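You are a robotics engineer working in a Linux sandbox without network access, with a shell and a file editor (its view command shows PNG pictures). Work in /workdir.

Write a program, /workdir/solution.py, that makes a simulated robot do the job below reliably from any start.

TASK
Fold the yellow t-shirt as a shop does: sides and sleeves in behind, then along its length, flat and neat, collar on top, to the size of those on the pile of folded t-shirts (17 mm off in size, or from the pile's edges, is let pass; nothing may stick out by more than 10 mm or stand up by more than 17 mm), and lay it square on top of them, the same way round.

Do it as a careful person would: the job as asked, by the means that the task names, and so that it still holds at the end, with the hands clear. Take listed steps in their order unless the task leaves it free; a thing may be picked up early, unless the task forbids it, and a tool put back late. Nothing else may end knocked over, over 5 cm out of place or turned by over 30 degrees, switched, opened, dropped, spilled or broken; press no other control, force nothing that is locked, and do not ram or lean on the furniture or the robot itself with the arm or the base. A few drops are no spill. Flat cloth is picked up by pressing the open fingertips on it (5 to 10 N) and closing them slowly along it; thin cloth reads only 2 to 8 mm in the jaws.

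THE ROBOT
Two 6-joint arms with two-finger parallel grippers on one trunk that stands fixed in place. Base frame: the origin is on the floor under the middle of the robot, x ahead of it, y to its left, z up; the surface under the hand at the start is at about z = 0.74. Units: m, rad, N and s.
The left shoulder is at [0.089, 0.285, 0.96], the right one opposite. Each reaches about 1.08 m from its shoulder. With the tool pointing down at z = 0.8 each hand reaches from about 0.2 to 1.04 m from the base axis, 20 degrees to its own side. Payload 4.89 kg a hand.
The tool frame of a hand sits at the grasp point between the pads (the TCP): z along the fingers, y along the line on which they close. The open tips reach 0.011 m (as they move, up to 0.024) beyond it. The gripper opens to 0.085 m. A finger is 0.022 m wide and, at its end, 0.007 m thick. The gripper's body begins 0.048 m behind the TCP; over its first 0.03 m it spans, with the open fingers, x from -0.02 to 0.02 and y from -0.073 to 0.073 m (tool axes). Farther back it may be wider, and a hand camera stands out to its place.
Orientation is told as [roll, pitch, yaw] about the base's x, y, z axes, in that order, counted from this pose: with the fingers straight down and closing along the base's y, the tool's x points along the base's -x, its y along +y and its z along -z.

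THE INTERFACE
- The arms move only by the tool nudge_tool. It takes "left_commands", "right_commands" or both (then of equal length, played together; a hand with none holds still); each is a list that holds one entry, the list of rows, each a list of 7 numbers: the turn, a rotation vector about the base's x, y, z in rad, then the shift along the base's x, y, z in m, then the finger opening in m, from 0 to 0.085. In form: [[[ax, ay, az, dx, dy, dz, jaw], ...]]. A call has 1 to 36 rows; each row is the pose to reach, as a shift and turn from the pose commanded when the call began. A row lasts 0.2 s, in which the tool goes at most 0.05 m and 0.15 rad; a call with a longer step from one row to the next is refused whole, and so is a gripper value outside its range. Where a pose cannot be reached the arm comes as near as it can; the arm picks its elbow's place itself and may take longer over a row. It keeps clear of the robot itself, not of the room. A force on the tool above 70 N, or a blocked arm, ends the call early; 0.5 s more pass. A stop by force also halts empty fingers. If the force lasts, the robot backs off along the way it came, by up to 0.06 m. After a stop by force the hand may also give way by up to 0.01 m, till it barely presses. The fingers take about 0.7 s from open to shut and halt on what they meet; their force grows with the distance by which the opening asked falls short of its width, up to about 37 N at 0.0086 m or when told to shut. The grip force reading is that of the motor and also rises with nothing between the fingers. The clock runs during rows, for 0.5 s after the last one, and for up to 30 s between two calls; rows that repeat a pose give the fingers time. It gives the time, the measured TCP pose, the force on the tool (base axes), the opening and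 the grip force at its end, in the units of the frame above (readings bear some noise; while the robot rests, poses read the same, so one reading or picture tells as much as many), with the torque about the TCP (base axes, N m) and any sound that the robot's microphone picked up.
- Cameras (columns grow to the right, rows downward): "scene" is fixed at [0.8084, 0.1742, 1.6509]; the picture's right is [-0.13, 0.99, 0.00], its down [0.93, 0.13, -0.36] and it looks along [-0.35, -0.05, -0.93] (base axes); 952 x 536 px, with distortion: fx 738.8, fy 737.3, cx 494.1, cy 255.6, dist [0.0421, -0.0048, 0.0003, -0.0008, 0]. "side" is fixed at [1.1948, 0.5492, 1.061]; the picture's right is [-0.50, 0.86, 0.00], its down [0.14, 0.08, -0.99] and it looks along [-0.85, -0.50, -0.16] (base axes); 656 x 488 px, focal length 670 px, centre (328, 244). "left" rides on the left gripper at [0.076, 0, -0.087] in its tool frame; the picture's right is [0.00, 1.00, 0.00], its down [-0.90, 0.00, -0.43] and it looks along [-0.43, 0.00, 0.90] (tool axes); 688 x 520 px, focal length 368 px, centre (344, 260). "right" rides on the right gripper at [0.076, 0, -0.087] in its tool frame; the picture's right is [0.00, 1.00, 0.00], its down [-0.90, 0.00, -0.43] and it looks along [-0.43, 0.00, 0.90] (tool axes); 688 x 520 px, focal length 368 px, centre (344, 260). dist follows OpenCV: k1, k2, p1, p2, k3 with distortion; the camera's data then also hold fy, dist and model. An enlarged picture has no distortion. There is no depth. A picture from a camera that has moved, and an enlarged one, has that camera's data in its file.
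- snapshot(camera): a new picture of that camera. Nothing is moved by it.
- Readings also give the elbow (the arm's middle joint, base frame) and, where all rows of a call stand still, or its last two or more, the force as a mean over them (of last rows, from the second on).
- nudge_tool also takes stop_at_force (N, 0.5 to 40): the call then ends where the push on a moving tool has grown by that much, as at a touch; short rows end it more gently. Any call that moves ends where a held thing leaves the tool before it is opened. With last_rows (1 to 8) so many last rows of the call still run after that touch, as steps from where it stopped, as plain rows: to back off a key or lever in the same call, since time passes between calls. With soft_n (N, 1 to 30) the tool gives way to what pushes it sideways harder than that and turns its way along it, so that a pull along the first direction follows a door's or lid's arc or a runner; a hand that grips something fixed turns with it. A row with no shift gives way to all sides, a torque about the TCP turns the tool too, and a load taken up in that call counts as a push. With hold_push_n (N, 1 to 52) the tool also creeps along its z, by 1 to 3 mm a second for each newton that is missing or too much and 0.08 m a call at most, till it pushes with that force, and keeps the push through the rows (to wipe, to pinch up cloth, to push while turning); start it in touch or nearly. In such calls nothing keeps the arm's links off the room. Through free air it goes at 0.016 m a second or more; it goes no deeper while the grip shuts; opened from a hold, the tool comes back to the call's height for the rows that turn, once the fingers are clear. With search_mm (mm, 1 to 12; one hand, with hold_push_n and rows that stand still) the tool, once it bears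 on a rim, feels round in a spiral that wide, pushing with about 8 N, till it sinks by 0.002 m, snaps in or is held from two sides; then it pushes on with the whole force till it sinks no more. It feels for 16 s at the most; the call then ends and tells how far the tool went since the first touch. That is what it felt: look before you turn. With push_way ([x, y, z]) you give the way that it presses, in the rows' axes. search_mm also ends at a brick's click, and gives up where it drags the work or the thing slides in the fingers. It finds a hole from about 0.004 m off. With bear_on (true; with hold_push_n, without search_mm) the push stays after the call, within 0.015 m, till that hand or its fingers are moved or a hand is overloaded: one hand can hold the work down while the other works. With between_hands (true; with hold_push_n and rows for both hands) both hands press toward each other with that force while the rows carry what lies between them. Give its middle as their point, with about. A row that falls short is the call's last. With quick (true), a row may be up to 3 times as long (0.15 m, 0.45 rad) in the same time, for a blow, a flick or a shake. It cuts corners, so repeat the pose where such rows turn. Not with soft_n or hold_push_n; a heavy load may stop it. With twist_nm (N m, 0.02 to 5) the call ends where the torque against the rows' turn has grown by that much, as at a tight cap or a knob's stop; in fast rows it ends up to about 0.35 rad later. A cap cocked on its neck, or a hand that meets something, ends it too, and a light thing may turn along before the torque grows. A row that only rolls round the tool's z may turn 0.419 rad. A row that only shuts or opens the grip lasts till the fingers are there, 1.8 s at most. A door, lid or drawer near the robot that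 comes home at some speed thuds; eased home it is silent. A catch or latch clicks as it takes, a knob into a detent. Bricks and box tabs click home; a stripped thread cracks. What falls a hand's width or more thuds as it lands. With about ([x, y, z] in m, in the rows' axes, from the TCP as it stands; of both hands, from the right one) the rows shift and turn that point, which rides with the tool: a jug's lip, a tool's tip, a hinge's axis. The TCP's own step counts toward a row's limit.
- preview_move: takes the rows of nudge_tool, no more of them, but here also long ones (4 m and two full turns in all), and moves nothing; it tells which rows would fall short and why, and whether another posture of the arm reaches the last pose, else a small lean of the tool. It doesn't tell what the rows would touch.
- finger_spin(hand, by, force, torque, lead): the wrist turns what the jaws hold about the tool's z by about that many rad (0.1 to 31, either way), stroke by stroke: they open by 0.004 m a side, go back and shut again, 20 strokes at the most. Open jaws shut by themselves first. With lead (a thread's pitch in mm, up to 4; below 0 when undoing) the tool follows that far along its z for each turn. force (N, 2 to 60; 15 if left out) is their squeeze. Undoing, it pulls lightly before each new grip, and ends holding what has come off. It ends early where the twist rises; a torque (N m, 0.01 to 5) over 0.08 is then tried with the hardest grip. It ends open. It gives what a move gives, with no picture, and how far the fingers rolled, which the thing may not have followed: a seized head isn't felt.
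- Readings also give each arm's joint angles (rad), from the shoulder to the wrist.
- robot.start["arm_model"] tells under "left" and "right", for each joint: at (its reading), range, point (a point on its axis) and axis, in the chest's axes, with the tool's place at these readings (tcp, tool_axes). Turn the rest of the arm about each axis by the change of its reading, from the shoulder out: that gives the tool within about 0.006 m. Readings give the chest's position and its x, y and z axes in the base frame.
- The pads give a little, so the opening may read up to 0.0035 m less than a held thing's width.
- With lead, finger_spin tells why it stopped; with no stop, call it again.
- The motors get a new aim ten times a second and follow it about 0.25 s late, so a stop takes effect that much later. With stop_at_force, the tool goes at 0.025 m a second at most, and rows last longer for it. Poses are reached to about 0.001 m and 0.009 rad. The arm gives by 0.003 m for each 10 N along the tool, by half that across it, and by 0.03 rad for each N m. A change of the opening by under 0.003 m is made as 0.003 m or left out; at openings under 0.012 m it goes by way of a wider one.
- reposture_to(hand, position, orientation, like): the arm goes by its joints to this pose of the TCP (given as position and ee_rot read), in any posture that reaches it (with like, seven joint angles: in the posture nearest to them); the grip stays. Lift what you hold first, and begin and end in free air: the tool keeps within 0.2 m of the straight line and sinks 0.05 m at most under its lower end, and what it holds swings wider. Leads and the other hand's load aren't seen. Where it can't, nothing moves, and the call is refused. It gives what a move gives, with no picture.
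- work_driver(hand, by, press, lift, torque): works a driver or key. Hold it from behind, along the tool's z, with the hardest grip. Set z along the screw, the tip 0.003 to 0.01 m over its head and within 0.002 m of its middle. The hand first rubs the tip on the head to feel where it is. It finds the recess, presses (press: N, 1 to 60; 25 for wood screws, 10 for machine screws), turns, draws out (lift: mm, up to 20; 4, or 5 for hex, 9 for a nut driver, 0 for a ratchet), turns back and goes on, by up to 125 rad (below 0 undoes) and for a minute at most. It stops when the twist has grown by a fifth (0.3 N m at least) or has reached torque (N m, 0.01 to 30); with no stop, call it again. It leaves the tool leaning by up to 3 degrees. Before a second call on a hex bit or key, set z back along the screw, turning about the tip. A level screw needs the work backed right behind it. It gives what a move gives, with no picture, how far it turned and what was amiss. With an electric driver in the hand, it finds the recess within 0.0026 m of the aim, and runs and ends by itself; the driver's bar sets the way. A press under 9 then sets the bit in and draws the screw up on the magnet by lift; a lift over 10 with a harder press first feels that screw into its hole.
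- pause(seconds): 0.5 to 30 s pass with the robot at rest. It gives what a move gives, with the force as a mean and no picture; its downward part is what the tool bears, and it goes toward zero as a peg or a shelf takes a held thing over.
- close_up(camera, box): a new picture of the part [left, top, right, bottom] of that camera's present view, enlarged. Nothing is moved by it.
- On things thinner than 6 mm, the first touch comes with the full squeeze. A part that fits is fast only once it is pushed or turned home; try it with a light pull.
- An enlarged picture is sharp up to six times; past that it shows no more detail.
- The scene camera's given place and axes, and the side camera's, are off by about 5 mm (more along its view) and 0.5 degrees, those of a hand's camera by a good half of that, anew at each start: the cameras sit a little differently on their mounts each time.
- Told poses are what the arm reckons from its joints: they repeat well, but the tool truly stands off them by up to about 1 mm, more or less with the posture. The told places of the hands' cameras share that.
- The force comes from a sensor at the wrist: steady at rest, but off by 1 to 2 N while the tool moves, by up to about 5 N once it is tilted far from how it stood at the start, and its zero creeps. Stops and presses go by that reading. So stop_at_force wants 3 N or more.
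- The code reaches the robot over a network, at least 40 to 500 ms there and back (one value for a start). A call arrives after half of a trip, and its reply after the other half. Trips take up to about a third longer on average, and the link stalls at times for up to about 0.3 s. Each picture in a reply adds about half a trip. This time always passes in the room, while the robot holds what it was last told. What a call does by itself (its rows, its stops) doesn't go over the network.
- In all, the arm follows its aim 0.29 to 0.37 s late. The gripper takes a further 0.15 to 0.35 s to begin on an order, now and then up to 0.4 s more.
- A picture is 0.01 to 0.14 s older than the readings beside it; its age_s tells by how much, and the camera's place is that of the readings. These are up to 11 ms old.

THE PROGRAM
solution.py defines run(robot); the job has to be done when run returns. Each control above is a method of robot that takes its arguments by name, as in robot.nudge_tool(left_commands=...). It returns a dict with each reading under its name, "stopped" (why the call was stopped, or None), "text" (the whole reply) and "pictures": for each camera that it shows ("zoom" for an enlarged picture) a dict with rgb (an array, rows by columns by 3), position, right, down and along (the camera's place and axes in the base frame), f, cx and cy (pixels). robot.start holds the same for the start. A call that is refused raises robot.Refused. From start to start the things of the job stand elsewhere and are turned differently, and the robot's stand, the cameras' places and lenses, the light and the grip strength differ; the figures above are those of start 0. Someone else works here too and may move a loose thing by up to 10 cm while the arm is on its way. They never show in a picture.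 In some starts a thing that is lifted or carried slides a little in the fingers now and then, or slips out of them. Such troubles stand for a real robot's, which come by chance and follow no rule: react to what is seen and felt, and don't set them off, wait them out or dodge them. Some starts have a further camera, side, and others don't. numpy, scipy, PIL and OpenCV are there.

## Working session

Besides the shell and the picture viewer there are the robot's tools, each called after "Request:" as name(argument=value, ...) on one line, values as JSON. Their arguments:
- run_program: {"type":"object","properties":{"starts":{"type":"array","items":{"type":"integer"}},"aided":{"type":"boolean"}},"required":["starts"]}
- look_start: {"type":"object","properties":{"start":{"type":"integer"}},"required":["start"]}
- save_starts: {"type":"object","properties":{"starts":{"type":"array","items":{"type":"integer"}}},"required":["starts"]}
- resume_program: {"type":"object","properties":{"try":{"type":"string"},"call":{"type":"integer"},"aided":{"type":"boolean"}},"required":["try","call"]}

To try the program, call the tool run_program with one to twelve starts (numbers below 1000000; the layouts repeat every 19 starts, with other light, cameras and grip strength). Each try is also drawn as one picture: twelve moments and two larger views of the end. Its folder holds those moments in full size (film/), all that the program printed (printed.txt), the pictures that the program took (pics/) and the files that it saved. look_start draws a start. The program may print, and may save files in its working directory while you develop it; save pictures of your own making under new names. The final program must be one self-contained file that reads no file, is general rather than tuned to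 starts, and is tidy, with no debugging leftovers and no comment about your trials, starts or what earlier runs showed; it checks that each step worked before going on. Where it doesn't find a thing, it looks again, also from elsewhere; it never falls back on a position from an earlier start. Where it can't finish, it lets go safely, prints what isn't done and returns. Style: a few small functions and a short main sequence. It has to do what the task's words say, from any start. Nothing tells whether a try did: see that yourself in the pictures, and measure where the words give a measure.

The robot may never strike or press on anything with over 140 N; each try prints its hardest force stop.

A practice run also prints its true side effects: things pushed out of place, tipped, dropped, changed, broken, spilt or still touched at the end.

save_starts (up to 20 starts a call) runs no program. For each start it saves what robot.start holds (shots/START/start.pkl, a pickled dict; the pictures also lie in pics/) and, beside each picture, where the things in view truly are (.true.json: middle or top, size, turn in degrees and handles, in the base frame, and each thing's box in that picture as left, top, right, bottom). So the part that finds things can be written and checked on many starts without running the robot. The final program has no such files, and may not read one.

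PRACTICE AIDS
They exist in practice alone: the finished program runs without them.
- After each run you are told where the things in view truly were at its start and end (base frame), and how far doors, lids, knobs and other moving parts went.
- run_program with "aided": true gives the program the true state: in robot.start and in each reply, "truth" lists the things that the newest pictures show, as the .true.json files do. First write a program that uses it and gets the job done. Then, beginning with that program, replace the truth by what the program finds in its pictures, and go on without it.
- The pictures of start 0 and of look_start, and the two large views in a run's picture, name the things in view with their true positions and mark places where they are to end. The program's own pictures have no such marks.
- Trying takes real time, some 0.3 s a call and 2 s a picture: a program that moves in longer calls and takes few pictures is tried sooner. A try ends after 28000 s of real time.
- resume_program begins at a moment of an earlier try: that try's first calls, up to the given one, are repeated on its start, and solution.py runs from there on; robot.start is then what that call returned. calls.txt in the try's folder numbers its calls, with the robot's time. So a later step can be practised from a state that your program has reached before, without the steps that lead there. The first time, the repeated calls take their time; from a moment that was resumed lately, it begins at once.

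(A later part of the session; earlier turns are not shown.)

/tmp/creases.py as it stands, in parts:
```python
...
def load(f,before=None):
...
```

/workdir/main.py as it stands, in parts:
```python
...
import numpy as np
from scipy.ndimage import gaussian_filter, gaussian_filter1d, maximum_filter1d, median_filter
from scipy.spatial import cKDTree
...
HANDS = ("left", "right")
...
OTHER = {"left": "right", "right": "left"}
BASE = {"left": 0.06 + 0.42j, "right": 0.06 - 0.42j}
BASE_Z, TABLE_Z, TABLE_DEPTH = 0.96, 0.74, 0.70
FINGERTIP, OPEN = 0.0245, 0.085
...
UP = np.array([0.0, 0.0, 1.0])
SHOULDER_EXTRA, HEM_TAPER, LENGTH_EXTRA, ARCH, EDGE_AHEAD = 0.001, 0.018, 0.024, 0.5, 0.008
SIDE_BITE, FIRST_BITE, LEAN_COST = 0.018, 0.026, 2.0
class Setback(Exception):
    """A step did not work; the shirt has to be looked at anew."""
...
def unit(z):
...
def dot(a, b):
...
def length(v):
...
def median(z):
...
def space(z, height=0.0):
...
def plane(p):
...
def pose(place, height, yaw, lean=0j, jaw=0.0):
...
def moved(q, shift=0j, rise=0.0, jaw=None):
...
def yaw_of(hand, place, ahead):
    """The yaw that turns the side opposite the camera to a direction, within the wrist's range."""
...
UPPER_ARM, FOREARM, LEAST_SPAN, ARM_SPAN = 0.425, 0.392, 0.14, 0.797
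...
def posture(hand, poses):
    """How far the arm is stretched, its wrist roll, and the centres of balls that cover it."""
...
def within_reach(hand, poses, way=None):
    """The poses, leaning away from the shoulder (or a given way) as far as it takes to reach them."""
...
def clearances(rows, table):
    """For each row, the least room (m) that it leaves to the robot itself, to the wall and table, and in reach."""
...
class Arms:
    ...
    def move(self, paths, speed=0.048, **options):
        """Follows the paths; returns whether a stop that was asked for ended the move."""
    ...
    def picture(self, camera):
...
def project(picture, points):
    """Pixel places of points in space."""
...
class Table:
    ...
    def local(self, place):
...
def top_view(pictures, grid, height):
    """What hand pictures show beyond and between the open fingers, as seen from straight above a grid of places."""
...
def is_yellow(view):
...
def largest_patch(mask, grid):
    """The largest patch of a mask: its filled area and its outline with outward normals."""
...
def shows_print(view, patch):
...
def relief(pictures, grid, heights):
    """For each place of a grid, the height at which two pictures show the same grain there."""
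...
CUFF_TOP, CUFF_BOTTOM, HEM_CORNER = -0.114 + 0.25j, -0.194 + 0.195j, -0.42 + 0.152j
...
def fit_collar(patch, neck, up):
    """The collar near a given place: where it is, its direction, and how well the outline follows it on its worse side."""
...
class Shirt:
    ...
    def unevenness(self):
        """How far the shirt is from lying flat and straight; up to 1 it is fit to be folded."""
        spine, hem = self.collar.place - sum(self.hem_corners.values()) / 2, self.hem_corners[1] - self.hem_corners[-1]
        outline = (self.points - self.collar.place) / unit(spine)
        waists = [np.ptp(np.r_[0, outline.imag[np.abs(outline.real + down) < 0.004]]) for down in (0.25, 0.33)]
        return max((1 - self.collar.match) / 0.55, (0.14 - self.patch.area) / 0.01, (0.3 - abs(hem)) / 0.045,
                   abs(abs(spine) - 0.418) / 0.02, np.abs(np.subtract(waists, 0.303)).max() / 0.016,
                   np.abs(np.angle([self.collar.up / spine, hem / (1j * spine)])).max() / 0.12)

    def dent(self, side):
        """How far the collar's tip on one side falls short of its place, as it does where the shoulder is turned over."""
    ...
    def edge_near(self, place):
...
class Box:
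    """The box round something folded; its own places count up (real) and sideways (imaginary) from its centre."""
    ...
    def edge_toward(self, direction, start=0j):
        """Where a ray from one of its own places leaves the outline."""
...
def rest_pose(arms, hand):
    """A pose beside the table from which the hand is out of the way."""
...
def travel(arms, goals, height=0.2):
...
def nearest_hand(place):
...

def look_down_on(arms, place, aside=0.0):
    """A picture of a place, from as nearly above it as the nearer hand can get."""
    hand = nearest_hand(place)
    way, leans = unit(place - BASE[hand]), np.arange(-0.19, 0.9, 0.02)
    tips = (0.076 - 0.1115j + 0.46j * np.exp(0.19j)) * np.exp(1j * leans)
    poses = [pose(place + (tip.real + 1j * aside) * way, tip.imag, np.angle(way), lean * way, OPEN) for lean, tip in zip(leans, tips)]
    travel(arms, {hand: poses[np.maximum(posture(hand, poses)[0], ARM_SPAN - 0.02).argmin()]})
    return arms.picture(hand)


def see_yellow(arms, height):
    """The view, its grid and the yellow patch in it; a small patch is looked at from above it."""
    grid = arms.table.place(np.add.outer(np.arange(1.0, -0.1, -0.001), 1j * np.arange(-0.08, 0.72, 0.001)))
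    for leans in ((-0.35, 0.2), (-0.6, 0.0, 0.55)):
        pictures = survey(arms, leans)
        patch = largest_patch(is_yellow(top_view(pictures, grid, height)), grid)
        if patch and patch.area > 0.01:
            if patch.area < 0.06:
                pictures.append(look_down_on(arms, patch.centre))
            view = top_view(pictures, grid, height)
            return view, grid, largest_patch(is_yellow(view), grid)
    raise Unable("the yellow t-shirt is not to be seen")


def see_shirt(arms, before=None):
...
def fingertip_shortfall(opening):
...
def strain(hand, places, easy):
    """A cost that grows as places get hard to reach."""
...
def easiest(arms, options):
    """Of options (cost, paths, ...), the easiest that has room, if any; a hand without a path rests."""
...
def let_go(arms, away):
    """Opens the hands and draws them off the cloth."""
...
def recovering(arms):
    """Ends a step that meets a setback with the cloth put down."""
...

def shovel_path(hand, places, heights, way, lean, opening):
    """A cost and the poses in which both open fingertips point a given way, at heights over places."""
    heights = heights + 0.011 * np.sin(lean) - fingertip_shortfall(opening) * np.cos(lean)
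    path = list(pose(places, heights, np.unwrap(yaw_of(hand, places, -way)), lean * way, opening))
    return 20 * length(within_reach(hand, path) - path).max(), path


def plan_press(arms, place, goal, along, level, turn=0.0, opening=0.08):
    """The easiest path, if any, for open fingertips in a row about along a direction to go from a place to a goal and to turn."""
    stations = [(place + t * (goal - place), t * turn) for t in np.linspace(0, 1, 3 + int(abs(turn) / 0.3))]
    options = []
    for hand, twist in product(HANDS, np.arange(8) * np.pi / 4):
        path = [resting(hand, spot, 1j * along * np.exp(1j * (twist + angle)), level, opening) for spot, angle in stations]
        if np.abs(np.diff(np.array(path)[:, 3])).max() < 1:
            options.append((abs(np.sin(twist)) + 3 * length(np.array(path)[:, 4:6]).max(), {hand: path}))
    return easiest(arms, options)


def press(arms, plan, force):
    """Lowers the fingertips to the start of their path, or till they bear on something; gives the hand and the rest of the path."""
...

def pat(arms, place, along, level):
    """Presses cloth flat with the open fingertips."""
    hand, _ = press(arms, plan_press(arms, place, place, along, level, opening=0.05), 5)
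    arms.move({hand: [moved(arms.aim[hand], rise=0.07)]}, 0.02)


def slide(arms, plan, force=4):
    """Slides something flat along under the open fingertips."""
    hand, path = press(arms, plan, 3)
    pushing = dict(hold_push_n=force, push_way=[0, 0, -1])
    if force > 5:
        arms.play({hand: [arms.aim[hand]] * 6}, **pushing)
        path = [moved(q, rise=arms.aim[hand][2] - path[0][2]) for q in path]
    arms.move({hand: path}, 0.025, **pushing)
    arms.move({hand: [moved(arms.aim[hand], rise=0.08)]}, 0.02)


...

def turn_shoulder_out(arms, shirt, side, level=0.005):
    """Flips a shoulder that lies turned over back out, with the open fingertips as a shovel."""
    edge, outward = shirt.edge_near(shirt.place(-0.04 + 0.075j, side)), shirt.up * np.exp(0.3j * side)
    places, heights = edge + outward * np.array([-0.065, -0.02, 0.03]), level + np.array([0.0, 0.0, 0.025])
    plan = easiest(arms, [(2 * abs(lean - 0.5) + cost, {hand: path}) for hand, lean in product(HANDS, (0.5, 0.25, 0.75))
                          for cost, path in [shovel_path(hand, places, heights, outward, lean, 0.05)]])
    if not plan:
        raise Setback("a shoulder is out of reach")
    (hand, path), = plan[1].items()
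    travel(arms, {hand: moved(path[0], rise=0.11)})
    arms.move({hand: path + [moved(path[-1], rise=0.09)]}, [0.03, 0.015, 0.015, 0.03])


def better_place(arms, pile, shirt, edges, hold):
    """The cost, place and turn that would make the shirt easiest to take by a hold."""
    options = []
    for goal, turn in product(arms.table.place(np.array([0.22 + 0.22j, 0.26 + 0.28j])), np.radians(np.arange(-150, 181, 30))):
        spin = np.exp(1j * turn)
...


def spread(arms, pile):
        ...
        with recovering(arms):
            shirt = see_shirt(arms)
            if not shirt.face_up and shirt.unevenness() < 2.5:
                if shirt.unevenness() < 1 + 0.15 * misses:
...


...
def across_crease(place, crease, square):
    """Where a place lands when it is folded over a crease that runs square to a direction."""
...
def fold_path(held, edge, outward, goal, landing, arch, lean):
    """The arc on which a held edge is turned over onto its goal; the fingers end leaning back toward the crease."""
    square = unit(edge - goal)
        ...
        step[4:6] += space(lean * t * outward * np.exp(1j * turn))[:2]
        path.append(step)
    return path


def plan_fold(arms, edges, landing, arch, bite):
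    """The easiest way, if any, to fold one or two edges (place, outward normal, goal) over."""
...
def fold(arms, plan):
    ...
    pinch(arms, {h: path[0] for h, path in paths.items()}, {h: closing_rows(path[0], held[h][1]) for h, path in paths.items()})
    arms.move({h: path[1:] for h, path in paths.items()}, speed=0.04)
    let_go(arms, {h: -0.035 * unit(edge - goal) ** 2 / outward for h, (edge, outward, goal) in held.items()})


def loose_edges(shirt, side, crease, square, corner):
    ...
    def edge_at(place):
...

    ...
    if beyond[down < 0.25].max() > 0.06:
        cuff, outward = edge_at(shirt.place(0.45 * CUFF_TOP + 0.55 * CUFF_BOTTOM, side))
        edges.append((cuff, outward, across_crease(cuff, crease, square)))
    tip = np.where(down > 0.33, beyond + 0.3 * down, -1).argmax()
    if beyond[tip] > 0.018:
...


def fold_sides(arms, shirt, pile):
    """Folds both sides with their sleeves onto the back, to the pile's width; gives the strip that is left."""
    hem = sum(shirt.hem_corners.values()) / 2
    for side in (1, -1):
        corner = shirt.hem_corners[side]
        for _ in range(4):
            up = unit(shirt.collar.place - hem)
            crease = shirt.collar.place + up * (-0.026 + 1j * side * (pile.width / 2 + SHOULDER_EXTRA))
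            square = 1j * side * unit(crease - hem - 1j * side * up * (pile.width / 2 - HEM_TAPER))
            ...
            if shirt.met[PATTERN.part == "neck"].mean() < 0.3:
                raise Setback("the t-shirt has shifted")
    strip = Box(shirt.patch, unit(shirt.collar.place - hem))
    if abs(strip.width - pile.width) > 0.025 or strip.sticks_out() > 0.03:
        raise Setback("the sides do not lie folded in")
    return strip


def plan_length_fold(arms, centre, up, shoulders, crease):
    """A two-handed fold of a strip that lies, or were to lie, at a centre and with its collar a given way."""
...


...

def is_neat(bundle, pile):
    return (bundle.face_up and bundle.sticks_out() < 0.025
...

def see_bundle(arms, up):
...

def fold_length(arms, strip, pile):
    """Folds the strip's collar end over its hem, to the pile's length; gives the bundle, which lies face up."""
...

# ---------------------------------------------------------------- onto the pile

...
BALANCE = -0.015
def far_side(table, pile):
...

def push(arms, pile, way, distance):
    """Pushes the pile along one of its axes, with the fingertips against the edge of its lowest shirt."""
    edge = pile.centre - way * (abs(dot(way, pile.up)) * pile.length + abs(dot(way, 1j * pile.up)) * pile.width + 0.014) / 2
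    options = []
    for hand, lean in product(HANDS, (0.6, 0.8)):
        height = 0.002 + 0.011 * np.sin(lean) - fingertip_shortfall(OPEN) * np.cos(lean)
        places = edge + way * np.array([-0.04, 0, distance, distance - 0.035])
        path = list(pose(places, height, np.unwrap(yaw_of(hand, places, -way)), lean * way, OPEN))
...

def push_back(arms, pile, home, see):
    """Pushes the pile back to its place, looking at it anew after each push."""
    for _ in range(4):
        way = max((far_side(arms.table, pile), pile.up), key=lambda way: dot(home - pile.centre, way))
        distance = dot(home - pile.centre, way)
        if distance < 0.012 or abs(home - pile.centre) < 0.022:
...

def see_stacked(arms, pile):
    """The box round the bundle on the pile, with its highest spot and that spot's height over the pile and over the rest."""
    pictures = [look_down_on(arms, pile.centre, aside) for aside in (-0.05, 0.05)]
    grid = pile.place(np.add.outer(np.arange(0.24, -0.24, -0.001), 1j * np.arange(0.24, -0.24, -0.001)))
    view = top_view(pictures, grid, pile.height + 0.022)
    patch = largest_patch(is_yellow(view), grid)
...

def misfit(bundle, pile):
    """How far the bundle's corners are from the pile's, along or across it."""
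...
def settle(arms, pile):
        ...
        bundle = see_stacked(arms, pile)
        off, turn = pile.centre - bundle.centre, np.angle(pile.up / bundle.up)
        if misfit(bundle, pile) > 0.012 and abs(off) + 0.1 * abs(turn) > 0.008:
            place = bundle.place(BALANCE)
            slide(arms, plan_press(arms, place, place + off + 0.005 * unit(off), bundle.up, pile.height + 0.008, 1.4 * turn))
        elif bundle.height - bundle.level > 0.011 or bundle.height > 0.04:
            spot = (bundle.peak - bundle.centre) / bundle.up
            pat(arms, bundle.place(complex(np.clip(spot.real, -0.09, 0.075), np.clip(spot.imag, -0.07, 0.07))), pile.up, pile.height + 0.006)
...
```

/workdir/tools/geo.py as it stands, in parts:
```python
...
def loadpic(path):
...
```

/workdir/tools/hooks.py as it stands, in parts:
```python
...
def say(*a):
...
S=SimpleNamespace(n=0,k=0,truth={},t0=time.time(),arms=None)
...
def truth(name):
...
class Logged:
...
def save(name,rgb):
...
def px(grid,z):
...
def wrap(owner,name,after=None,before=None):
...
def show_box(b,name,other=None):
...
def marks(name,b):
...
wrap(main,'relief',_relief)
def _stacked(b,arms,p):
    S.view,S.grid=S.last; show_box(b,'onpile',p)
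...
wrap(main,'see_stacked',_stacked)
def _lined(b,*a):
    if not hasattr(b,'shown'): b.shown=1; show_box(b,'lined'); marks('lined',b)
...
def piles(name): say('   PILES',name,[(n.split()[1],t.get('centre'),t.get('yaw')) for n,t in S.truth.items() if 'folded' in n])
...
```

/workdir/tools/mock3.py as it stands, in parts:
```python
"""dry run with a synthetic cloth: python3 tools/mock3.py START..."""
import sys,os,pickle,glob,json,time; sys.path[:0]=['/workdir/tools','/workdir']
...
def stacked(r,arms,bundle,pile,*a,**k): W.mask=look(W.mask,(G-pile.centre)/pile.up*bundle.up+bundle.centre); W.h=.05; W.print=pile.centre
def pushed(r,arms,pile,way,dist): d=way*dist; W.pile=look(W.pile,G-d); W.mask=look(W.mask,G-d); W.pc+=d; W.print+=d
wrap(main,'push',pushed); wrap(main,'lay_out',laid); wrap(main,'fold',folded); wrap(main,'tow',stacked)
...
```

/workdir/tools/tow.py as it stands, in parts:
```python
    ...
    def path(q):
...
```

View /workdir/viz/a.jpg

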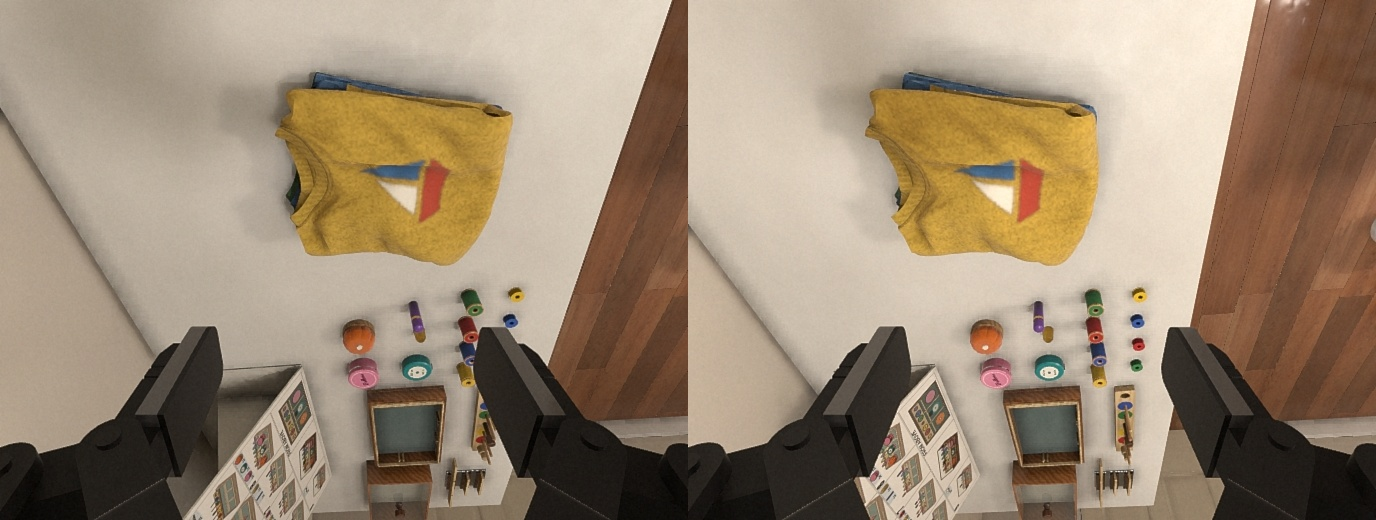

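```bash
cd /workdir && cat > /tmp/rel.py <<'E'
import sys,glob; sys.path[:0]=['/workdir/tools','/workdir']
from main import *
from geo import loadpic
import json
def relief2(pictures, grid, heights,win):
    def grain(picture, height):
        light = cv2.remap(picture["rgb"].sum(2).astype(np.float32), *project(picture, space(grid, TABLE_Z + height)), cv2.INTER_LINEAR)
        fine = gaussian_filter(light, 0.8) - gaussian_filter(light, 3)
        return fine / np.sqrt(gaussian_filter(fine ** 2, 3.5) + 0.3)
    A = np.array([gaussian_filter(grain(pictures[0], height) * grain(pictures[1], height), win) for height in heights])
    return heights[A.argmax(0)],A.max(0)
tiles=[]
for a,b in ((152,154),(179,181)):
    P=[loadpic(f'runs/042_start8/pics/{k}_right.png') for k in (a,b)]
    up=1j*np.exp(1j*np.radians(166.8)); grid=0.978-0.524j+up*np.add.outer(np.arange(0.16,-0.16,-0.001),1j*np.arange(0.16,-0.16,-0.001))
    view=top_view(P,grid,.06); patch=largest_patch(is_yellow(view),grid); inner=cv2.erode(patch.filled.astype(np.uint8), np.ones((15, 15))) > 0
    row=[view[...,::-1]]
    for win in (5,8):
        h,c=relief2(P,grid,np.arange(.03,.11,.0015),win); h-=.041
        row+=[cv2.applyColorMap(np.clip(c*255,0,255).astype(np.uint8),cv2.COLORMAP_JET),cv2.applyColorMap(np.clip(h/.05*255,0,255).astype(np.uint8),cv2.COLORMAP_JET)*(inner&(c>.4))[...,None]]
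        for t in (0,.3,.4,.5): m=inner&(c>t); print(win,t,round(m.sum()/inner.sum(),2),np.round(1000*np.percentile(h[m],[50,95,99,100])))
    tiles.append(np.hstack(row))
cv2.imwrite('viz/a.jpg',np.vstack(tiles))
E
python3 /tmp/rel.py; grep "MARKS" runs/042_start8/log.txt | cut -c1-150
```

```text
5 0 1.0 [24. 42. 67. 69.]
5 0.3 0.99 [24. 42. 67. 69.]
5 0.4 0.97 [24. 42. 67. 69.]
5 0.5 0.92 [22. 42. 66. 69.]
8 0 1.0 [22. 39. 58. 69.]
8 0.3 0.99 [22. 39. 58. 69.]
8 0.4 0.97 [22. 39. 58. 69.]
8 0.5 0.85 [22. 39. 39. 63.]
5 0 1.0 [22. 39. 58. 69.]
5 0.3 0.99 [22. 39. 58. 69.]
5 0.4 0.98 [22. 39. 58. 69.]
5 0.5 0.94 [21. 39. 58. 69.]
8 0 1.0 [21. 36. 39. 64.]
8 0.3 0.99 [21. 36. 39. 64.]
8 0.4 0.98 [21. 36. 39. 64.]
8 0.5 0.9 [21. 36. 39. 60.]
   MARKS lined hem(23,-1,6) hem(32,-59,8) cuff(16,24,33) cuff(1,38,13) neck(87,6,10)
   MARKS lined hem(23,0,6) hem(32,-57,8) cuff(15,25,33) cuff(-0,40,13) neck(87,8,10)
   MARKS onpile hem(35,-7,48) hem(39,-61,49) cuff(24,20,75) cuff(11,37,56) neck(96,2,51)
   MARKS onpile hem(34,-7,47) hem(39,-62,49) cuff(23,15,71) cuff(10,37,55) neck(97,1,50)
   MARKS onpile hem(34,-6,47) hem(39,-63,49) cuff(24,12,70) cuff(10,38,56) neck(97,-2,50)
   MARKS onpile hem(33,-3,47) hem(39,-62,49) cuff(24,9,69) cuff(9,40,56) neck(97,-2,49)
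```

View /workdir/viz/a.jpg

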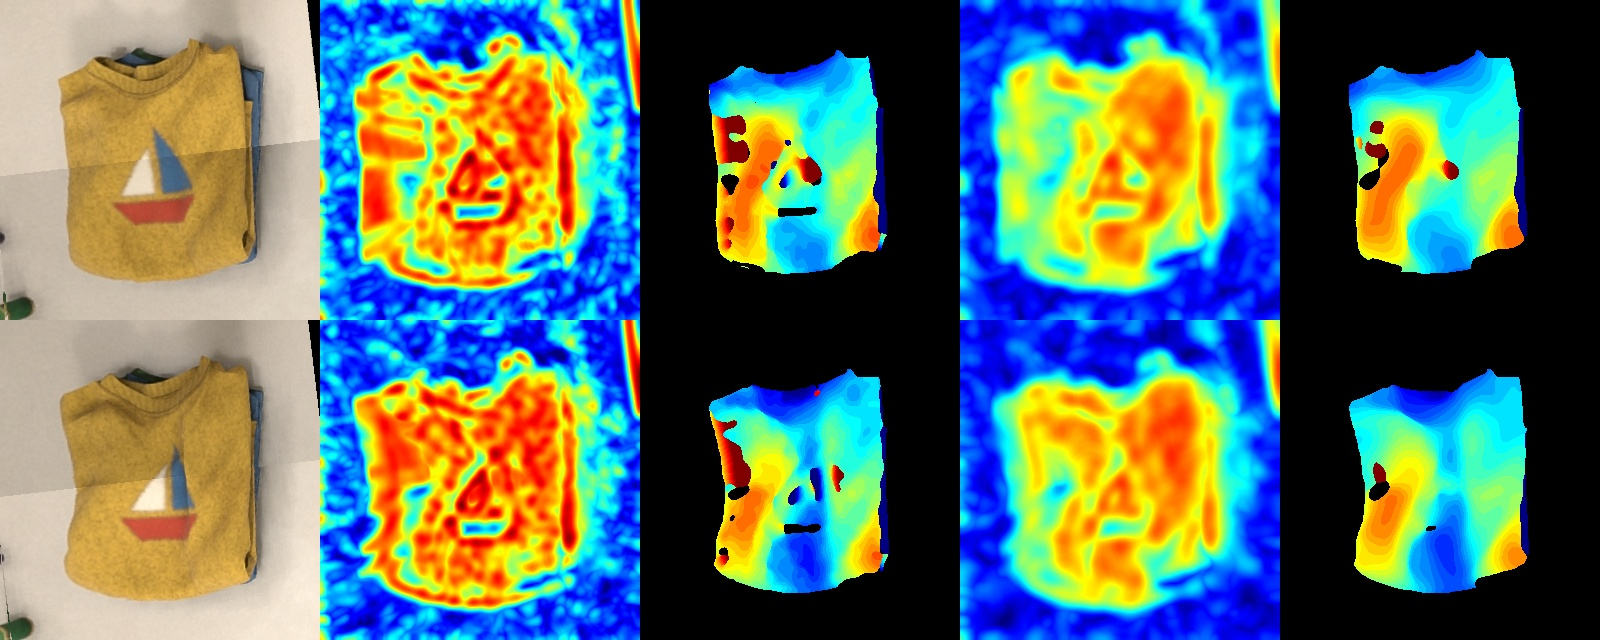

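```bash
cd /workdir && python3 - <<'E'
s=open('/tmp/rel.py').read()
s=s.replace("fine = gaussian_filter(light, 0.8) - gaussian_filter(light, 3)","rows, columns = np.gradient(gaussian_filter(light, 0.9) - gaussian_filter(light, 3)); base = unit(plane(np.subtract(pictures[0]['position'], pictures[1]['position'])))\n        fine = rows * dot(unit(grid[1,0]-grid[0,0]), base) + columns * dot(unit(grid[0,1]-grid[0,0]), base)")
s=s.replace("(5,8)","(5,7)").replace("(0,.3,.4,.5)","(0,.4)")
open('/tmp/rel.py','w').write(s)
E
python3 /tmp/rel.py
```

```text
5 0 1.0 [22. 39. 48. 66.]
5 0.4 0.88 [22. 39. 39. 40.]
7 0 1.0 [22. 37. 39. 63.]
7 0.4 0.8 [22. 37. 39. 39.]
5 0 1.0 [22. 36. 39. 69.]
5 0.4 0.91 [22. 36. 39. 69.]
7 0 1.0 [22. 36. 39. 48.]
7 0.4 0.87 [21. 36. 39. 46.]
```

View /workdir/viz/a.jpg

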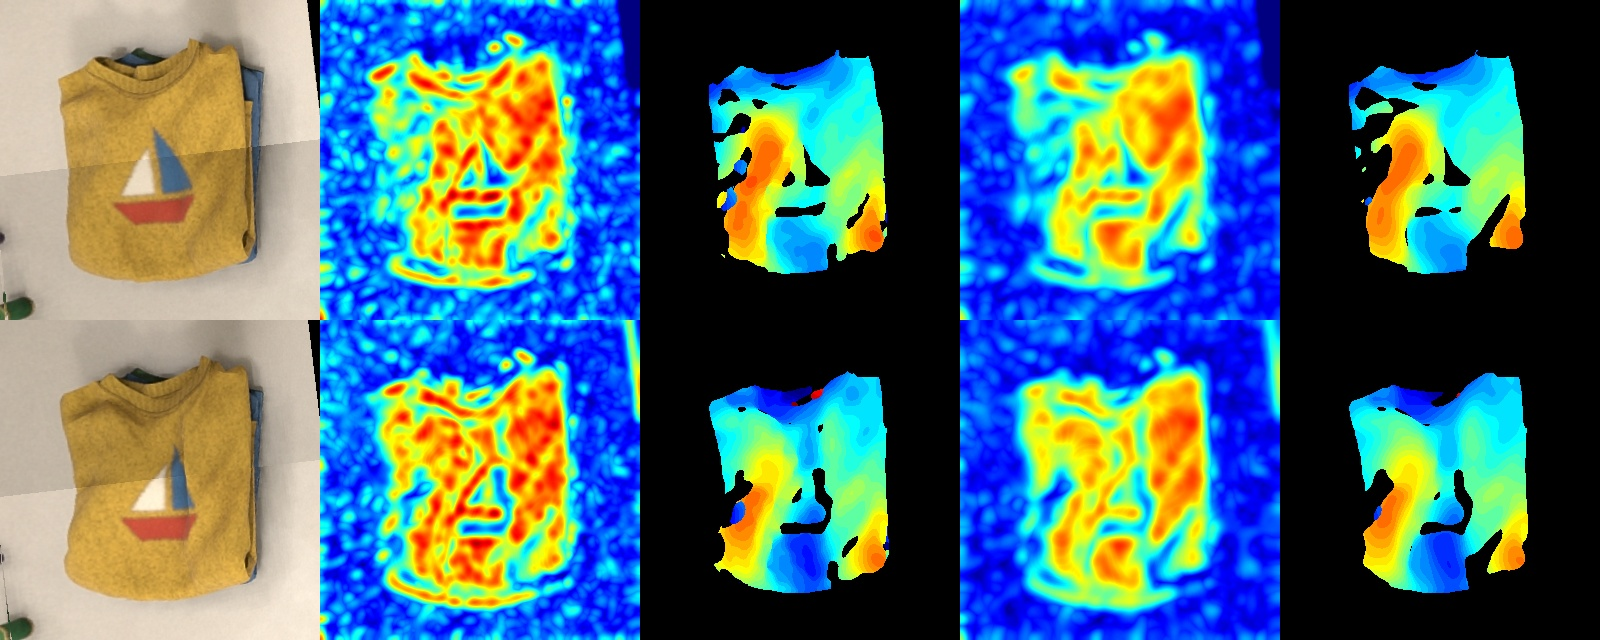

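```bash
cd /workdir && python3 - <<'E'
s=open('main.py').read()
def rep(a,b,n=1):
    global s
    assert s.count(a)==n,(s.count(a),a)
    s=s.replace(a,b)
rep("SHOULDER_EXTRA, HEM_TAPER, LENGTH_EXTRA, ARCH, EDGE_AHEAD = 0.001, 0.018, 0.024, 0.5, 0.008","SHOULDER_EXTRA, HEM_TAPER, LENGTH_EXTRA, ARCH, EDGE_AHEAD = 0.005, 0.018, 0.027, 0.5, 0.008")
# relief
rep('''        fine = gaussian_filter(light, 0.8) - gaussian_filter(light, 3)
        return fine / np.sqrt(gaussian_filter(fine ** 2, 3.5) + 0.3)

    agreement = [gaussian_filter(grain(pictures[0], height) * grain(pictures[1], height), 5) for height in heights]
    return median_filter(heights[np.argmax(agreement, 0)], 9)
''','''        fine = np.tensordot(parallax, np.gradient(gaussian_filter(light, 0.9) - gaussian_filter(light, 3)), 1)
        return fine / np.sqrt(gaussian_filter(fine ** 2, 3.5) + 0.3)

    baseline = unit(plane(np.subtract(pictures[0]["position"], pictures[1]["position"])))
    parallax = dot(unit(np.array([grid[1, 0], grid[0, 1]]) - grid[0, 0]), baseline)
    agreement = [gaussian_filter(grain(pictures[0], height) * grain(pictures[1], height), 6) for height in heights]
    return grey_opening(heights[np.argmax(agreement, 0)], 13)
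''')
rep("from scipy.ndimage import gaussian_filter, gaussian_filter1d, maximum_filter1d, median_filter","from scipy.ndimage import gaussian_filter, gaussian_filter1d, grey_opening, maximum_filter1d")
rep("return max((1 - self.collar.match) / 0.55, (0.14","return max((1 - self.collar.match) / 0.6, self.dent(1) / 0.018, self.dent(-1) / 0.018, (0.14")
# look down
a=s.index("def look_down_on"); b=s.index("def see_yellow")
s=s[:a]+'''def look_down_on(arms, place, aside=0.0):
    """A picture of a place, from as nearly above it as the nearer hand can get."""
    hand = nearest_hand(place)
    leans, turns = np.array(list(product(np.arange(-0.19, 0.9, 0.02), (0, 0.3, -0.3, 0.6, -0.6)))).T
    ways, tips = unit(place - BASE[hand]) * np.exp(1j * turns), (0.076 - 0.1115j + 0.46j * np.exp(0.19j)) * np.exp(1j * leans)
    poses = pose(place + (tips.real + 1j * aside) * ways, tips.imag, np.angle(ways), leans * ways, OPEN)
    room = clearances({hand: poses, OTHER[hand]: np.tile(rest_pose(arms, OTHER[hand]), (len(poses), 1))}, arms.table)
    stretch = np.maximum(0, posture(hand, poses)[0] - ARM_SPAN + 0.02)
    travel(arms, {hand: poses[np.argmin(leans + np.abs(turns) + 100 * (np.maximum(0, 0.035 - room) + stretch))]})
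    return arms.picture(hand)


'''+s[b:]
# lift off
rep('''    hand, _ = press(arms, plan_press(arms, place, place, along, level, opening=0.05), 5)
    arms.move({hand: [moved(arms.aim[hand], rise=0.07)]}, 0.02)
''','''    lift_off(arms, press(arms, plan_press(arms, place, place, along, level, opening=0.05), 5)[0])
''')
rep('''    arms.move({hand: [moved(arms.aim[hand], rise=0.08)]}, 0.02)
''','''    lift_off(arms, hand)
''')
rep('''def pat(arms''','''def lift_off(arms, hand):
    """Lifts the open fingertips; the robot may stop them on the way, taking what they rested on for a lost load."""
    with suppress(Setback):
        arms.move({hand: [moved(arms.aim[hand], rise=0.08)]}, 0.02)


def pat(arms''')
# shovel
a=s.index("def shovel_path"); b=s.index("def plan_press")
s=s[:a]+'''def shovel(arms, places, heights, way, opening, speeds):
    """Moves both open fingertips, pointing a given way, through heights over places."""
    options = []
    for hand, lean in product(HANDS, (0.55, 0.8, 0.3)):
        tips = np.add(heights, 0.011 * np.sin(lean) - fingertip_shortfall(opening) * np.cos(lean))
        path = list(pose(places, tips, np.unwrap(yaw_of(hand, places, -way)), lean * way, opening))
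        options.append((3 * abs(lean - 0.6) + 20 * length(within_reach(hand, path) - path).max(), {hand: path}))
    plan = easiest(arms, options)
    if not plan:
        raise Setback("a spot to push on is out of reach")
    (hand, path), = plan[1].items()
    travel(arms, {hand: moved(path[0], rise=0.11)})
    arms.move({hand: path}, [0.03, *speeds])
    lift_off(arms, hand)


'''+s[b:]
a=s.index("def turn_shoulder_out"); b=s.index("def better_place")
s=s[:a]+'''def turn_shoulder_out(arms, shirt):
    """Flips a shoulder that lies turned over back out; gives the shirt as it then lies."""
    for level in (0.005, 0.003):
        side = max((1, -1), key=shirt.dent)
        if shirt.face_up or shirt.patch.area < 0.125 or not 0.018 < shirt.dent(side) < 0.06:
            break
        edge, outward = shirt.edge_near(shirt.place(-0.04 + 0.075j, side)), shirt.up * np.exp(0.3j * side)
        shovel(arms, edge + outward * np.array([-0.065, -0.02, 0.03]), [level, level, 0.03], outward, 0.05, [0.015, 0.015])
        shirt = see_shirt(arms)
    return shirt


'''+s[b:]
rep('''            shirt = see_shirt(arms)
            if not shirt.face_up and''','''            shirt = turn_shoulder_out(arms, see_shirt(arms))
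            if not shirt.face_up and''')
a=s.index("def push(arms"); b=s.index("def push_back")
s=s[:a]+'''def push(arms, pile, way, distance):
    """Pushes the pile along one of its axes, with the fingertips against the edge of its lowest shirt."""
    edge = pile.centre - way * (abs(dot(way, pile.up)) * pile.length + abs(dot(way, 1j * pile.up)) * pile.width + 0.014) / 2
    shovel(arms, edge + way * np.array([-0.04, 0, distance, distance - 0.035]), 0.002, way, OPEN, [0.012, 0.02, 0.02])


'''+s[b:]
# fold with draw-away
rep('''    """The arc on which a held edge is turned over onto its goal; the fingers end leaning back toward the crease."""''','''    """The arc on which a held edge is turned onto its goal, the fingers leaning back to the crease, and their way off it."""''')
rep('''        path.append(step)
    return path
''','''        path.append(step)
    return path + [moved(path[-1], -0.035 * square ** 2 / outward, 0.008)]
''')
rep('''    arms.move({h: path[1:] for h, path in paths.items()}, speed=0.04)
    let_go(arms, {h: -0.035 * unit(edge - goal) ** 2 / outward for h, (edge, outward, goal) in held.items()})
''','''    arms.move({h: path[1:-1] for h, path in paths.items()}, speed=0.04)
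    let_go(arms, {h: plane(path[-1] - path[-2]) for h, path in paths.items()})
''')
rep('''        cuff, outward = edge_at(shirt.place(0.45 * CUFF_TOP + 0.55 * CUFF_BOTTOM, side))
        edges.append((cuff, outward, across_crease(cuff, crease, square)))
''','''        flat = shirt.place(0.45 * CUFF_TOP + 0.55 * CUFF_BOTTOM, side)
        cuff, outward = edge_at(flat)
        slack = np.clip(0.7 * dot(flat - cuff, square), -0.01, 0.018)
        edges.append((cuff, outward, across_crease(cuff + slack * square, crease, square)))
''')
rep('''    hem = sum(shirt.hem_corners.values()) / 2
    for side in (1, -1):
        corner = shirt.hem_corners[side]
''','''    hem, half = sum(shirt.hem_corners.values()) / 2, pile.width / 2 + SHOULDER_EXTRA
    for side in (1, -1):
        corner = shirt.hem_corners[side]
''')
rep("1j * side * (pile.width / 2 + SHOULDER_EXTRA))","1j * side * half)")
rep('''                raise Setback("the t-shirt has shifted")
''','''                raise Setback("the t-shirt has shifted")
        outline = (shirt.points - shirt.collar.place) / up
        half += np.clip((half - outline.imag[np.abs(outline.real + 0.15) < 0.05].max()) / 2, -0.008, 0.008)
''')
# length fold margins
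a=s.index("def plan_length_fold"); b=s.index("def is_neat")
s=s[:a]+'''def plan_length_fold(arms, centre, up, shoulders, crease, margin):
    """A two-handed fold of a strip that lies, or were to lie, at a centre and with its collar a given way."""
    edges = [(centre + up * z, up, centre + up * across_crease(z, crease, 1)) for z in shoulders]
    landing = arms.table.local(np.array([goal for _, _, goal in edges]))
    return plan_fold(arms, edges, 0.025, ARCH, 0.036) if min(landing.real.min(), landing.imag.min()) > margin else None


def folding_place(arms, strip, pile, *fold_shape):
    """The nearest place, if any, where both hands can fold the strip."""
    table, up, spots = arms.table, strip.up, []
    for centre in table.place(np.add.outer(np.arange(0.18, 0.42, 0.015), 1j * np.arange(0.1, 0.4, 0.015))).ravel():
        outline = centre + up * strip.outline[::20]
        if min(table.local(outline).real.min(), table.local(outline).imag.min(), pile.patch.tree.query(space(outline))[0].min() - 0.045) > -0.02:
            reach = sum(strain(h, centre + up * np.array([0.2, -0.25]), 0.85).max() for h in HANDS)
            spots.append((abs(centre - strip.centre) + 0.1 * reach, centre))
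    for _, centre in sorted(spots, key=lambda spot: spot[0]):
        if all(plan_length_fold(arms, centre + 0.008 * off * up, up * np.exp(0.04 * off), *fold_shape) for off in (0, 1j, -1j)):
            return centre
    return None


def fold_or_move(arms, strip, pile):
    """Folds the strip's collar end over its hem, to the pile's length, or else slides it to where that can be done."""
    collar = fit_collar(strip.patch, strip.place(strip.length / 2), strip.up)
    shoulders = [(strip.edge_toward(1, 0.074j * side) - strip.centre) / strip.up for side in (1, -1)]
    crease = dot(collar.place - strip.centre, strip.up) - pile.length - LENGTH_EXTRA
    for margin in (-0.005, -0.04):
        if plan := plan_length_fold(arms, strip.centre, strip.up, shoulders, crease, margin):
            return fold(arms, plan)
        if goal := folding_place(arms, strip, pile, shoulders, crease, margin + 0.008):
            return slide(arms, plan_press(arms, strip.centre, goal, strip.up, 0.0))
    raise Setback("there is no place where both hands reach the t-shirt")


'''+s[b:]
a=s.index("def fold_length"); b=s.index("# ---------------------------------------------------------------- onto the pile")
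s=s[:a]+'''def look_over(arms, place, up, base):
    """The box round the bundle near a place and on a base level, with its highest spot and how far that stands up."""
    pictures = [look_down_on(arms, place, aside) for aside in (-0.05, 0.05)]
    grid = place + up * np.add.outer(np.arange(0.2, -0.2, -0.001), 1j * np.arange(0.2, -0.2, -0.001))
    view = top_view(pictures, grid, base + 0.017)
    patch = largest_patch(is_yellow(view), grid)
    if not patch or patch.area < 0.02:
        raise Setback("the t-shirt is not where it should be")
    bundle = Box(patch, up)
    inner = cv2.erode(patch.filled.astype(np.uint8), np.ones((15, 15))) > 0
    heights = relief(pictures, grid, base + np.arange(0.0, 0.065, 0.0015))[inner]
    bundle.peak, bundle.stands_up = grid[inner][heights.argmax()], heights.max() - np.median(heights)
    bundle.face_up = shows_print(view, patch)
    return bundle


def fold_length(arms, strip, pile):
    """Folds the strip along its length; gives the bundle, which lies face up."""
    for _ in range(5):
        with recovering(arms):
            fold_or_move(arms, strip, pile)
        bundle = see_bundle(arms, -strip.up)
        if is_neat(bundle, pile):
            return look_over(arms, bundle.centre, bundle.up, 0.0)
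        strip = Box(bundle.patch, strip.up)
        if strip.length < 0.38:
            break
    raise Setback("the collar end does not fold over")


'''+s[b:]
a=s.index("def see_stacked"); b=s.index("def misfit")
s=s[:a]+'''def see_stacked(arms, pile):
    return look_over(arms, pile.centre, pile.up, pile.height + 0.005)


'''+s[b:]
rep('''        off, turn = pile.centre - bundle.centre, np.angle(pile.up / bundle.up)
        if misfit(bundle, pile) > 0.012 and abs(off) + 0.1 * abs(turn) > 0.008:
            place = bundle.place(BALANCE)
            slide(arms, plan_press(arms, place, place + off + 0.005 * unit(off), bundle.up, pile.height + 0.008, 1.4 * turn))
        elif bundle.height - bundle.level > 0.011 or bundle.height > 0.04:
''','''        off, turn = pile.centre - bundle.centre, np.angle(pile.up / bundle.up)
        if misfit(bundle, pile) > 0.013 and (abs(off) > 0.008 or abs(turn) > 0.1):
            place = bundle.place(BALANCE)
            slide(arms, plan_press(arms, place, place + off + 0.005 * unit(off), bundle.up, pile.height + 0.008, 2 * turn * (abs(turn) > 0.1)))
        elif bundle.stands_up > 0.011:
''')
open('main.py','w').write(s)
h=open('tools/hooks.py').read()
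a=h.index("def _stacked"); b=h.index("def _lined")
h=h[:a]+'''def _over(b,arms,place,up,base):
    S.view,S.grid=S.last; ground=.041*(base>0); inner=cv2.erode(b.patch.filled.astype(np.uint8), np.ones((15, 15))) > 0; R=S.relief-ground
    im=cv2.applyColorMap(np.clip(R/.05*255,0,255).astype(np.uint8),cv2.COLORMAP_JET)*b.patch.filled[...,None]; cv2.circle(im,px(S.grid,b.peak),6,(255,255,255),2)
    t=truth('yellow'); top=1000*(t['top_z']-.74-ground) if t else 0
    cv2.putText(im,'pk %.0f med %.0f true %.0f'%(1000*R[inner].max(),1000*np.median(R[inner]),top),(55,345),0,.7,(255,255,255),2); save('relief',im[50:350,50:350,::-1])
    say('   RELIEF peak %.0f at %s med %.0f true %.0f'%(1000*R[inner].max(),np.round(1000*(b.peak-b.centre)/b.up),1000*np.median(R[inner]),top))
wrap(main,'look_over',_over)
def _stacked(b,arms,p):
    show_box(b,'onpile',p)
    say('   RESULT off',np.round(1000*(b.centre-p.centre)/p.up,1),'turn %.1f'%np.degrees(np.angle(b.up/p.up)),'misfit %.0f'%(1000*misfit(b,p))); marks('onpile',b); piles('stacked')
wrap(main,'see_stacked',_stacked)
wrap(main,'shovel',before=lambda arms,places,*a:say('   SHOVEL',np.round(arms.table.local(places[[0,-1]]),2)))
'''+h[b:]
open('tools/hooks.py','w').write(h)
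m=open('tools/mock3.py').read()
m=m.replace("def pushed(r","def pushed(r")
open('tools/mock3.py','w').write(m)
E
cat > solution.py <<'E'
import sys; sys.path.insert(0,'/workdir/tools')
from hooks import *
def run(robot): main.run(Logged(robot))
E
python3 --version; (python3 tools/mock3.py 2 3 5 7 9 13 > /tmp/m1.txt 2>&1 & python3 tools/mock3.py 4 6 8 10 12 18 > /tmp/m2.txt 2>&1; wait); cat /tmp/m1.txt /tmp/m2.txt | grep -v "SHIRT\|PINCH\|PLAN\|PILE \|RELIEF\|BOX\|RESULT" | cut -c1-130
```

```text
Python 3.13.15
===== 2 clock 244.3 cpu 22
  1    DEPOT [0.329+0.242j 0.412+0.541j] 0.31
  1    SLIDE [0.2 +0.22j 0.41+0.53j] 2.28 4 {'right': 'lean 0.14'}
  1    SLIDE [0.62+0.16j 0.31+0.25j] 0.0 16 {'left': 'lean 0.00'}
  1    PUSH (0.328+0.242j) (0.96-0.27j) 0.32
  1    SHOVEL [0.2 +0.28j 0.51+0.19j]
===== 3 clock 240.9 cpu 21
  1    DEPOT [0.444+0.17j  0.389+0.475j] 0.31
  1    SLIDE [0.22+0.2j  0.39+0.46j] 2.01 4 {'right': 'lean 0.05'}
  1    SLIDE [0.7 +0.22j 0.42+0.17j] 0.0 16 {'left': 'lean 0.01'}
  1    PUSH (0.443+0.17j) (0.98+0.18j) 0.28
  1    SHOVEL [0.31+0.15j 0.59+0.2j ]
===== 5 clock 256.7 cpu 21
  1    SLIDE [0.34+0.27j 0.29+0.13j] 0.0 4 {'right': 'lean 0.00'}
  1    SLIDE [0.28+0.13j 0.3 +0.13j] 0.0 4 {'right': 'lean 0.00'}
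  1    DEPOT [0.69 +0.184j 0.477+0.413j] 0.31
  1    SLIDE [0.19+0.1j 0.48+0.4j] 1.28 4 {'right': 'lean 0.00'}
  1    SLIDE [0.48+0.4j  0.56+0.45j] 0.0 4 {'right': 'lean 0.00'}
===== 7 clock 257.2 cpu 21
  1    DEPOT [0.655+0.198j 0.479+0.527j] 0.29
  1    SLIDE [0.22+0.29j 0.47+0.51j] 1.8 4 {'right': 'lean 0.00'}
  1    SLIDE [0.67+0.3j 0.64+0.2j] 0.0 16 {'right': 'lean 0.00'}
  1    SLIDE [0.47+0.51j 0.74+0.46j] -0.0 4 {'right': 'lean 0.06'}
  1    PUSH (0.655+0.198j) (0.31+0.95j) 0.1
  1    SHOVEL [0.61+0.05j 0.64+0.15j]
===== 9 clock 297.4 cpu 54
  1    SLIDE [0.37+0.27j 0.22+0.22j] 0.0 4 {'right': 'lean 0.00'}
  1    SLIDE [0.22+0.22j 0.22+0.22j] 0.52 4 {'right': 'lean 0.00'}
  1    SLIDE [0.33+0.24j 0.29+0.1j ] 0.0 4 {'right': 'lean 0.00'}
  1    DEPOT [0.507+0.256j 0.595+0.554j] 0.31
  1    SLIDE [0.17+0.09j 0.59+0.54j] 1.94 4 {'right': 'lean 0.00'}
  1    SLIDE [0.68+0.21j 0.49+0.26j] 0.0 16 {'right': 'lean 0.00'}
  1    PUSH (0.506+0.256j) (0.96-0.28j) 0.201
  1    SHOVEL [0.38+0.29j 0.57+0.24j]
===== 13 clock 236.5 cpu 21
  1    DEPOT [0.474+0.145j 0.378+0.439j] 0.31
  1    SLIDE [0.2 +0.2j  0.38+0.42j] 1.86 4 {'right': 'lean 0.00'}
  1    SLIDE [0.65+0.2j  0.46+0.14j] 0.0 16 {'left': 'lean 0.00'}
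  1    PUSH (0.475+0.144j) (0.95+0.31j) 0.2
  1    SHOVEL [0.35+0.1j  0.54+0.17j]
===== 4 clock 244.9 cpu 22
  1    DEPOT [0.348+0.28j  0.401+0.545j] 0.27
  1    SLIDE [0.19+0.2j  0.4 +0.53j] 2.28 4 {'right': 'lean 0.22'}
  1    SLIDE [0.6 +0.23j 0.33+0.28j] 0.0 16 {'left': 'lean 0.00'}
  1    PUSH (0.348+0.28j) (0.98-0.2j) 0.28
  1    SHOVEL [0.22+0.31j 0.5 +0.25j]
===== 6 clock 237.1 cpu 19
  1    DEPOT [0.728+0.237j 0.586+0.509j] 0.27
  1    SLIDE [0.21+0.29j 0.58+0.49j] 1.63 4 {'right': 'lean 0.00'}
  1    SLIDE [0.58+0.49j 0.76+0.49j] 0.0 4 {'right': 'lean 0.12'}
===== 8 clock 249.6 cpu 22
  1    SLIDE [0.3 +0.26j 0.29+0.1j ] 0.0 4 {'right': 'lean 0.00'}
  1    DEPOT [0.694+0.274j 0.458+0.495j] 0.29
  1    SLIDE [0.17+0.09j 0.46+0.48j] 1.43 4 {'right': 'lean 0.00'}
  1    SLIDE [0.46+0.48j 0.63+0.54j] -0.0 4 {'right': 'lean 0.12'}
===== 10 clock 269.3 cpu 24
  1    DEPOT [0.553+0.15j  0.354+0.449j] 0.27
  1    SLIDE [0.2 +0.22j 0.35+0.43j] 2.26 4 {'right': 'lean 0.00'}
  1    SLIDE [0.61+0.29j 0.53+0.15j] 0.0 16 {'left': 'lean 0.00'}
  1    SLIDE [0.35+0.43j 0.62+0.4j ] 0.0 4 {'left': 'lean 0.32'}
  1    PUSH (0.553+0.149j) (0.26+0.97j) 0.151
  1    SHOVEL [0.51-0.j   0.55+0.15j]
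  1    PUSH (0.591+0.294j) (0.97-0.26j) 0.041
  1    SHOVEL [0.46+0.33j 0.51+0.32j]
===== 12 clock 261.2 cpu 23
  1    DEPOT [0.305+0.203j 0.402+0.497j] 0.31
  1    SLIDE [0.2+0.21j 0.4+0.48j] 2.5 4 {'right': 'lean 0.22'}
  1    SLIDE [0.66+0.19j 0.29+0.21j] 0.0 16 {'left': 'lean 0.00'}
  1    PUSH (0.305+0.202j) (0.95-0.31j) 0.36
  1    SHOVEL [0.18+0.24j 0.52+0.13j]
  1    PUSH (0.647+0.089j) (0.31+0.95j) 0.101
  1    SHOVEL [0.6 -0.06j 0.63+0.04j]
===== 18 clock 247.8 cpu 22
  1    SLIDE [0.3 +0.26j 0.29+0.1j ] 0.0 4 {'right': 'lean 0.00'}
  1    DEPOT [0.634+0.282j 0.367+0.523j] 0.27
  1    SLIDE [0.17+0.09j 0.37+0.51j] 1.67 4 {'right': 'lean 0.00'}
  1    SLIDE [0.37+0.51j 0.64+0.54j] -0.0 4 {'right': 'lean 0.14'}
```

```bash
cd /workdir && python3 - <<'E'
s=open('main.py').read()
a='''        way = max((far_side(arms.table, pile), pile.up), key=lambda way: dot(home - pile.centre, way))
'''
b='''        way = pile.up if dot(home - pile.centre, pile.up) > 0.02 else far_side(arms.table, pile)
'''
assert a in s; open('main.py','w').write(s.replace(a,b))
E
cp main.py tools/main_v44.py
```

```text
(no output)
```

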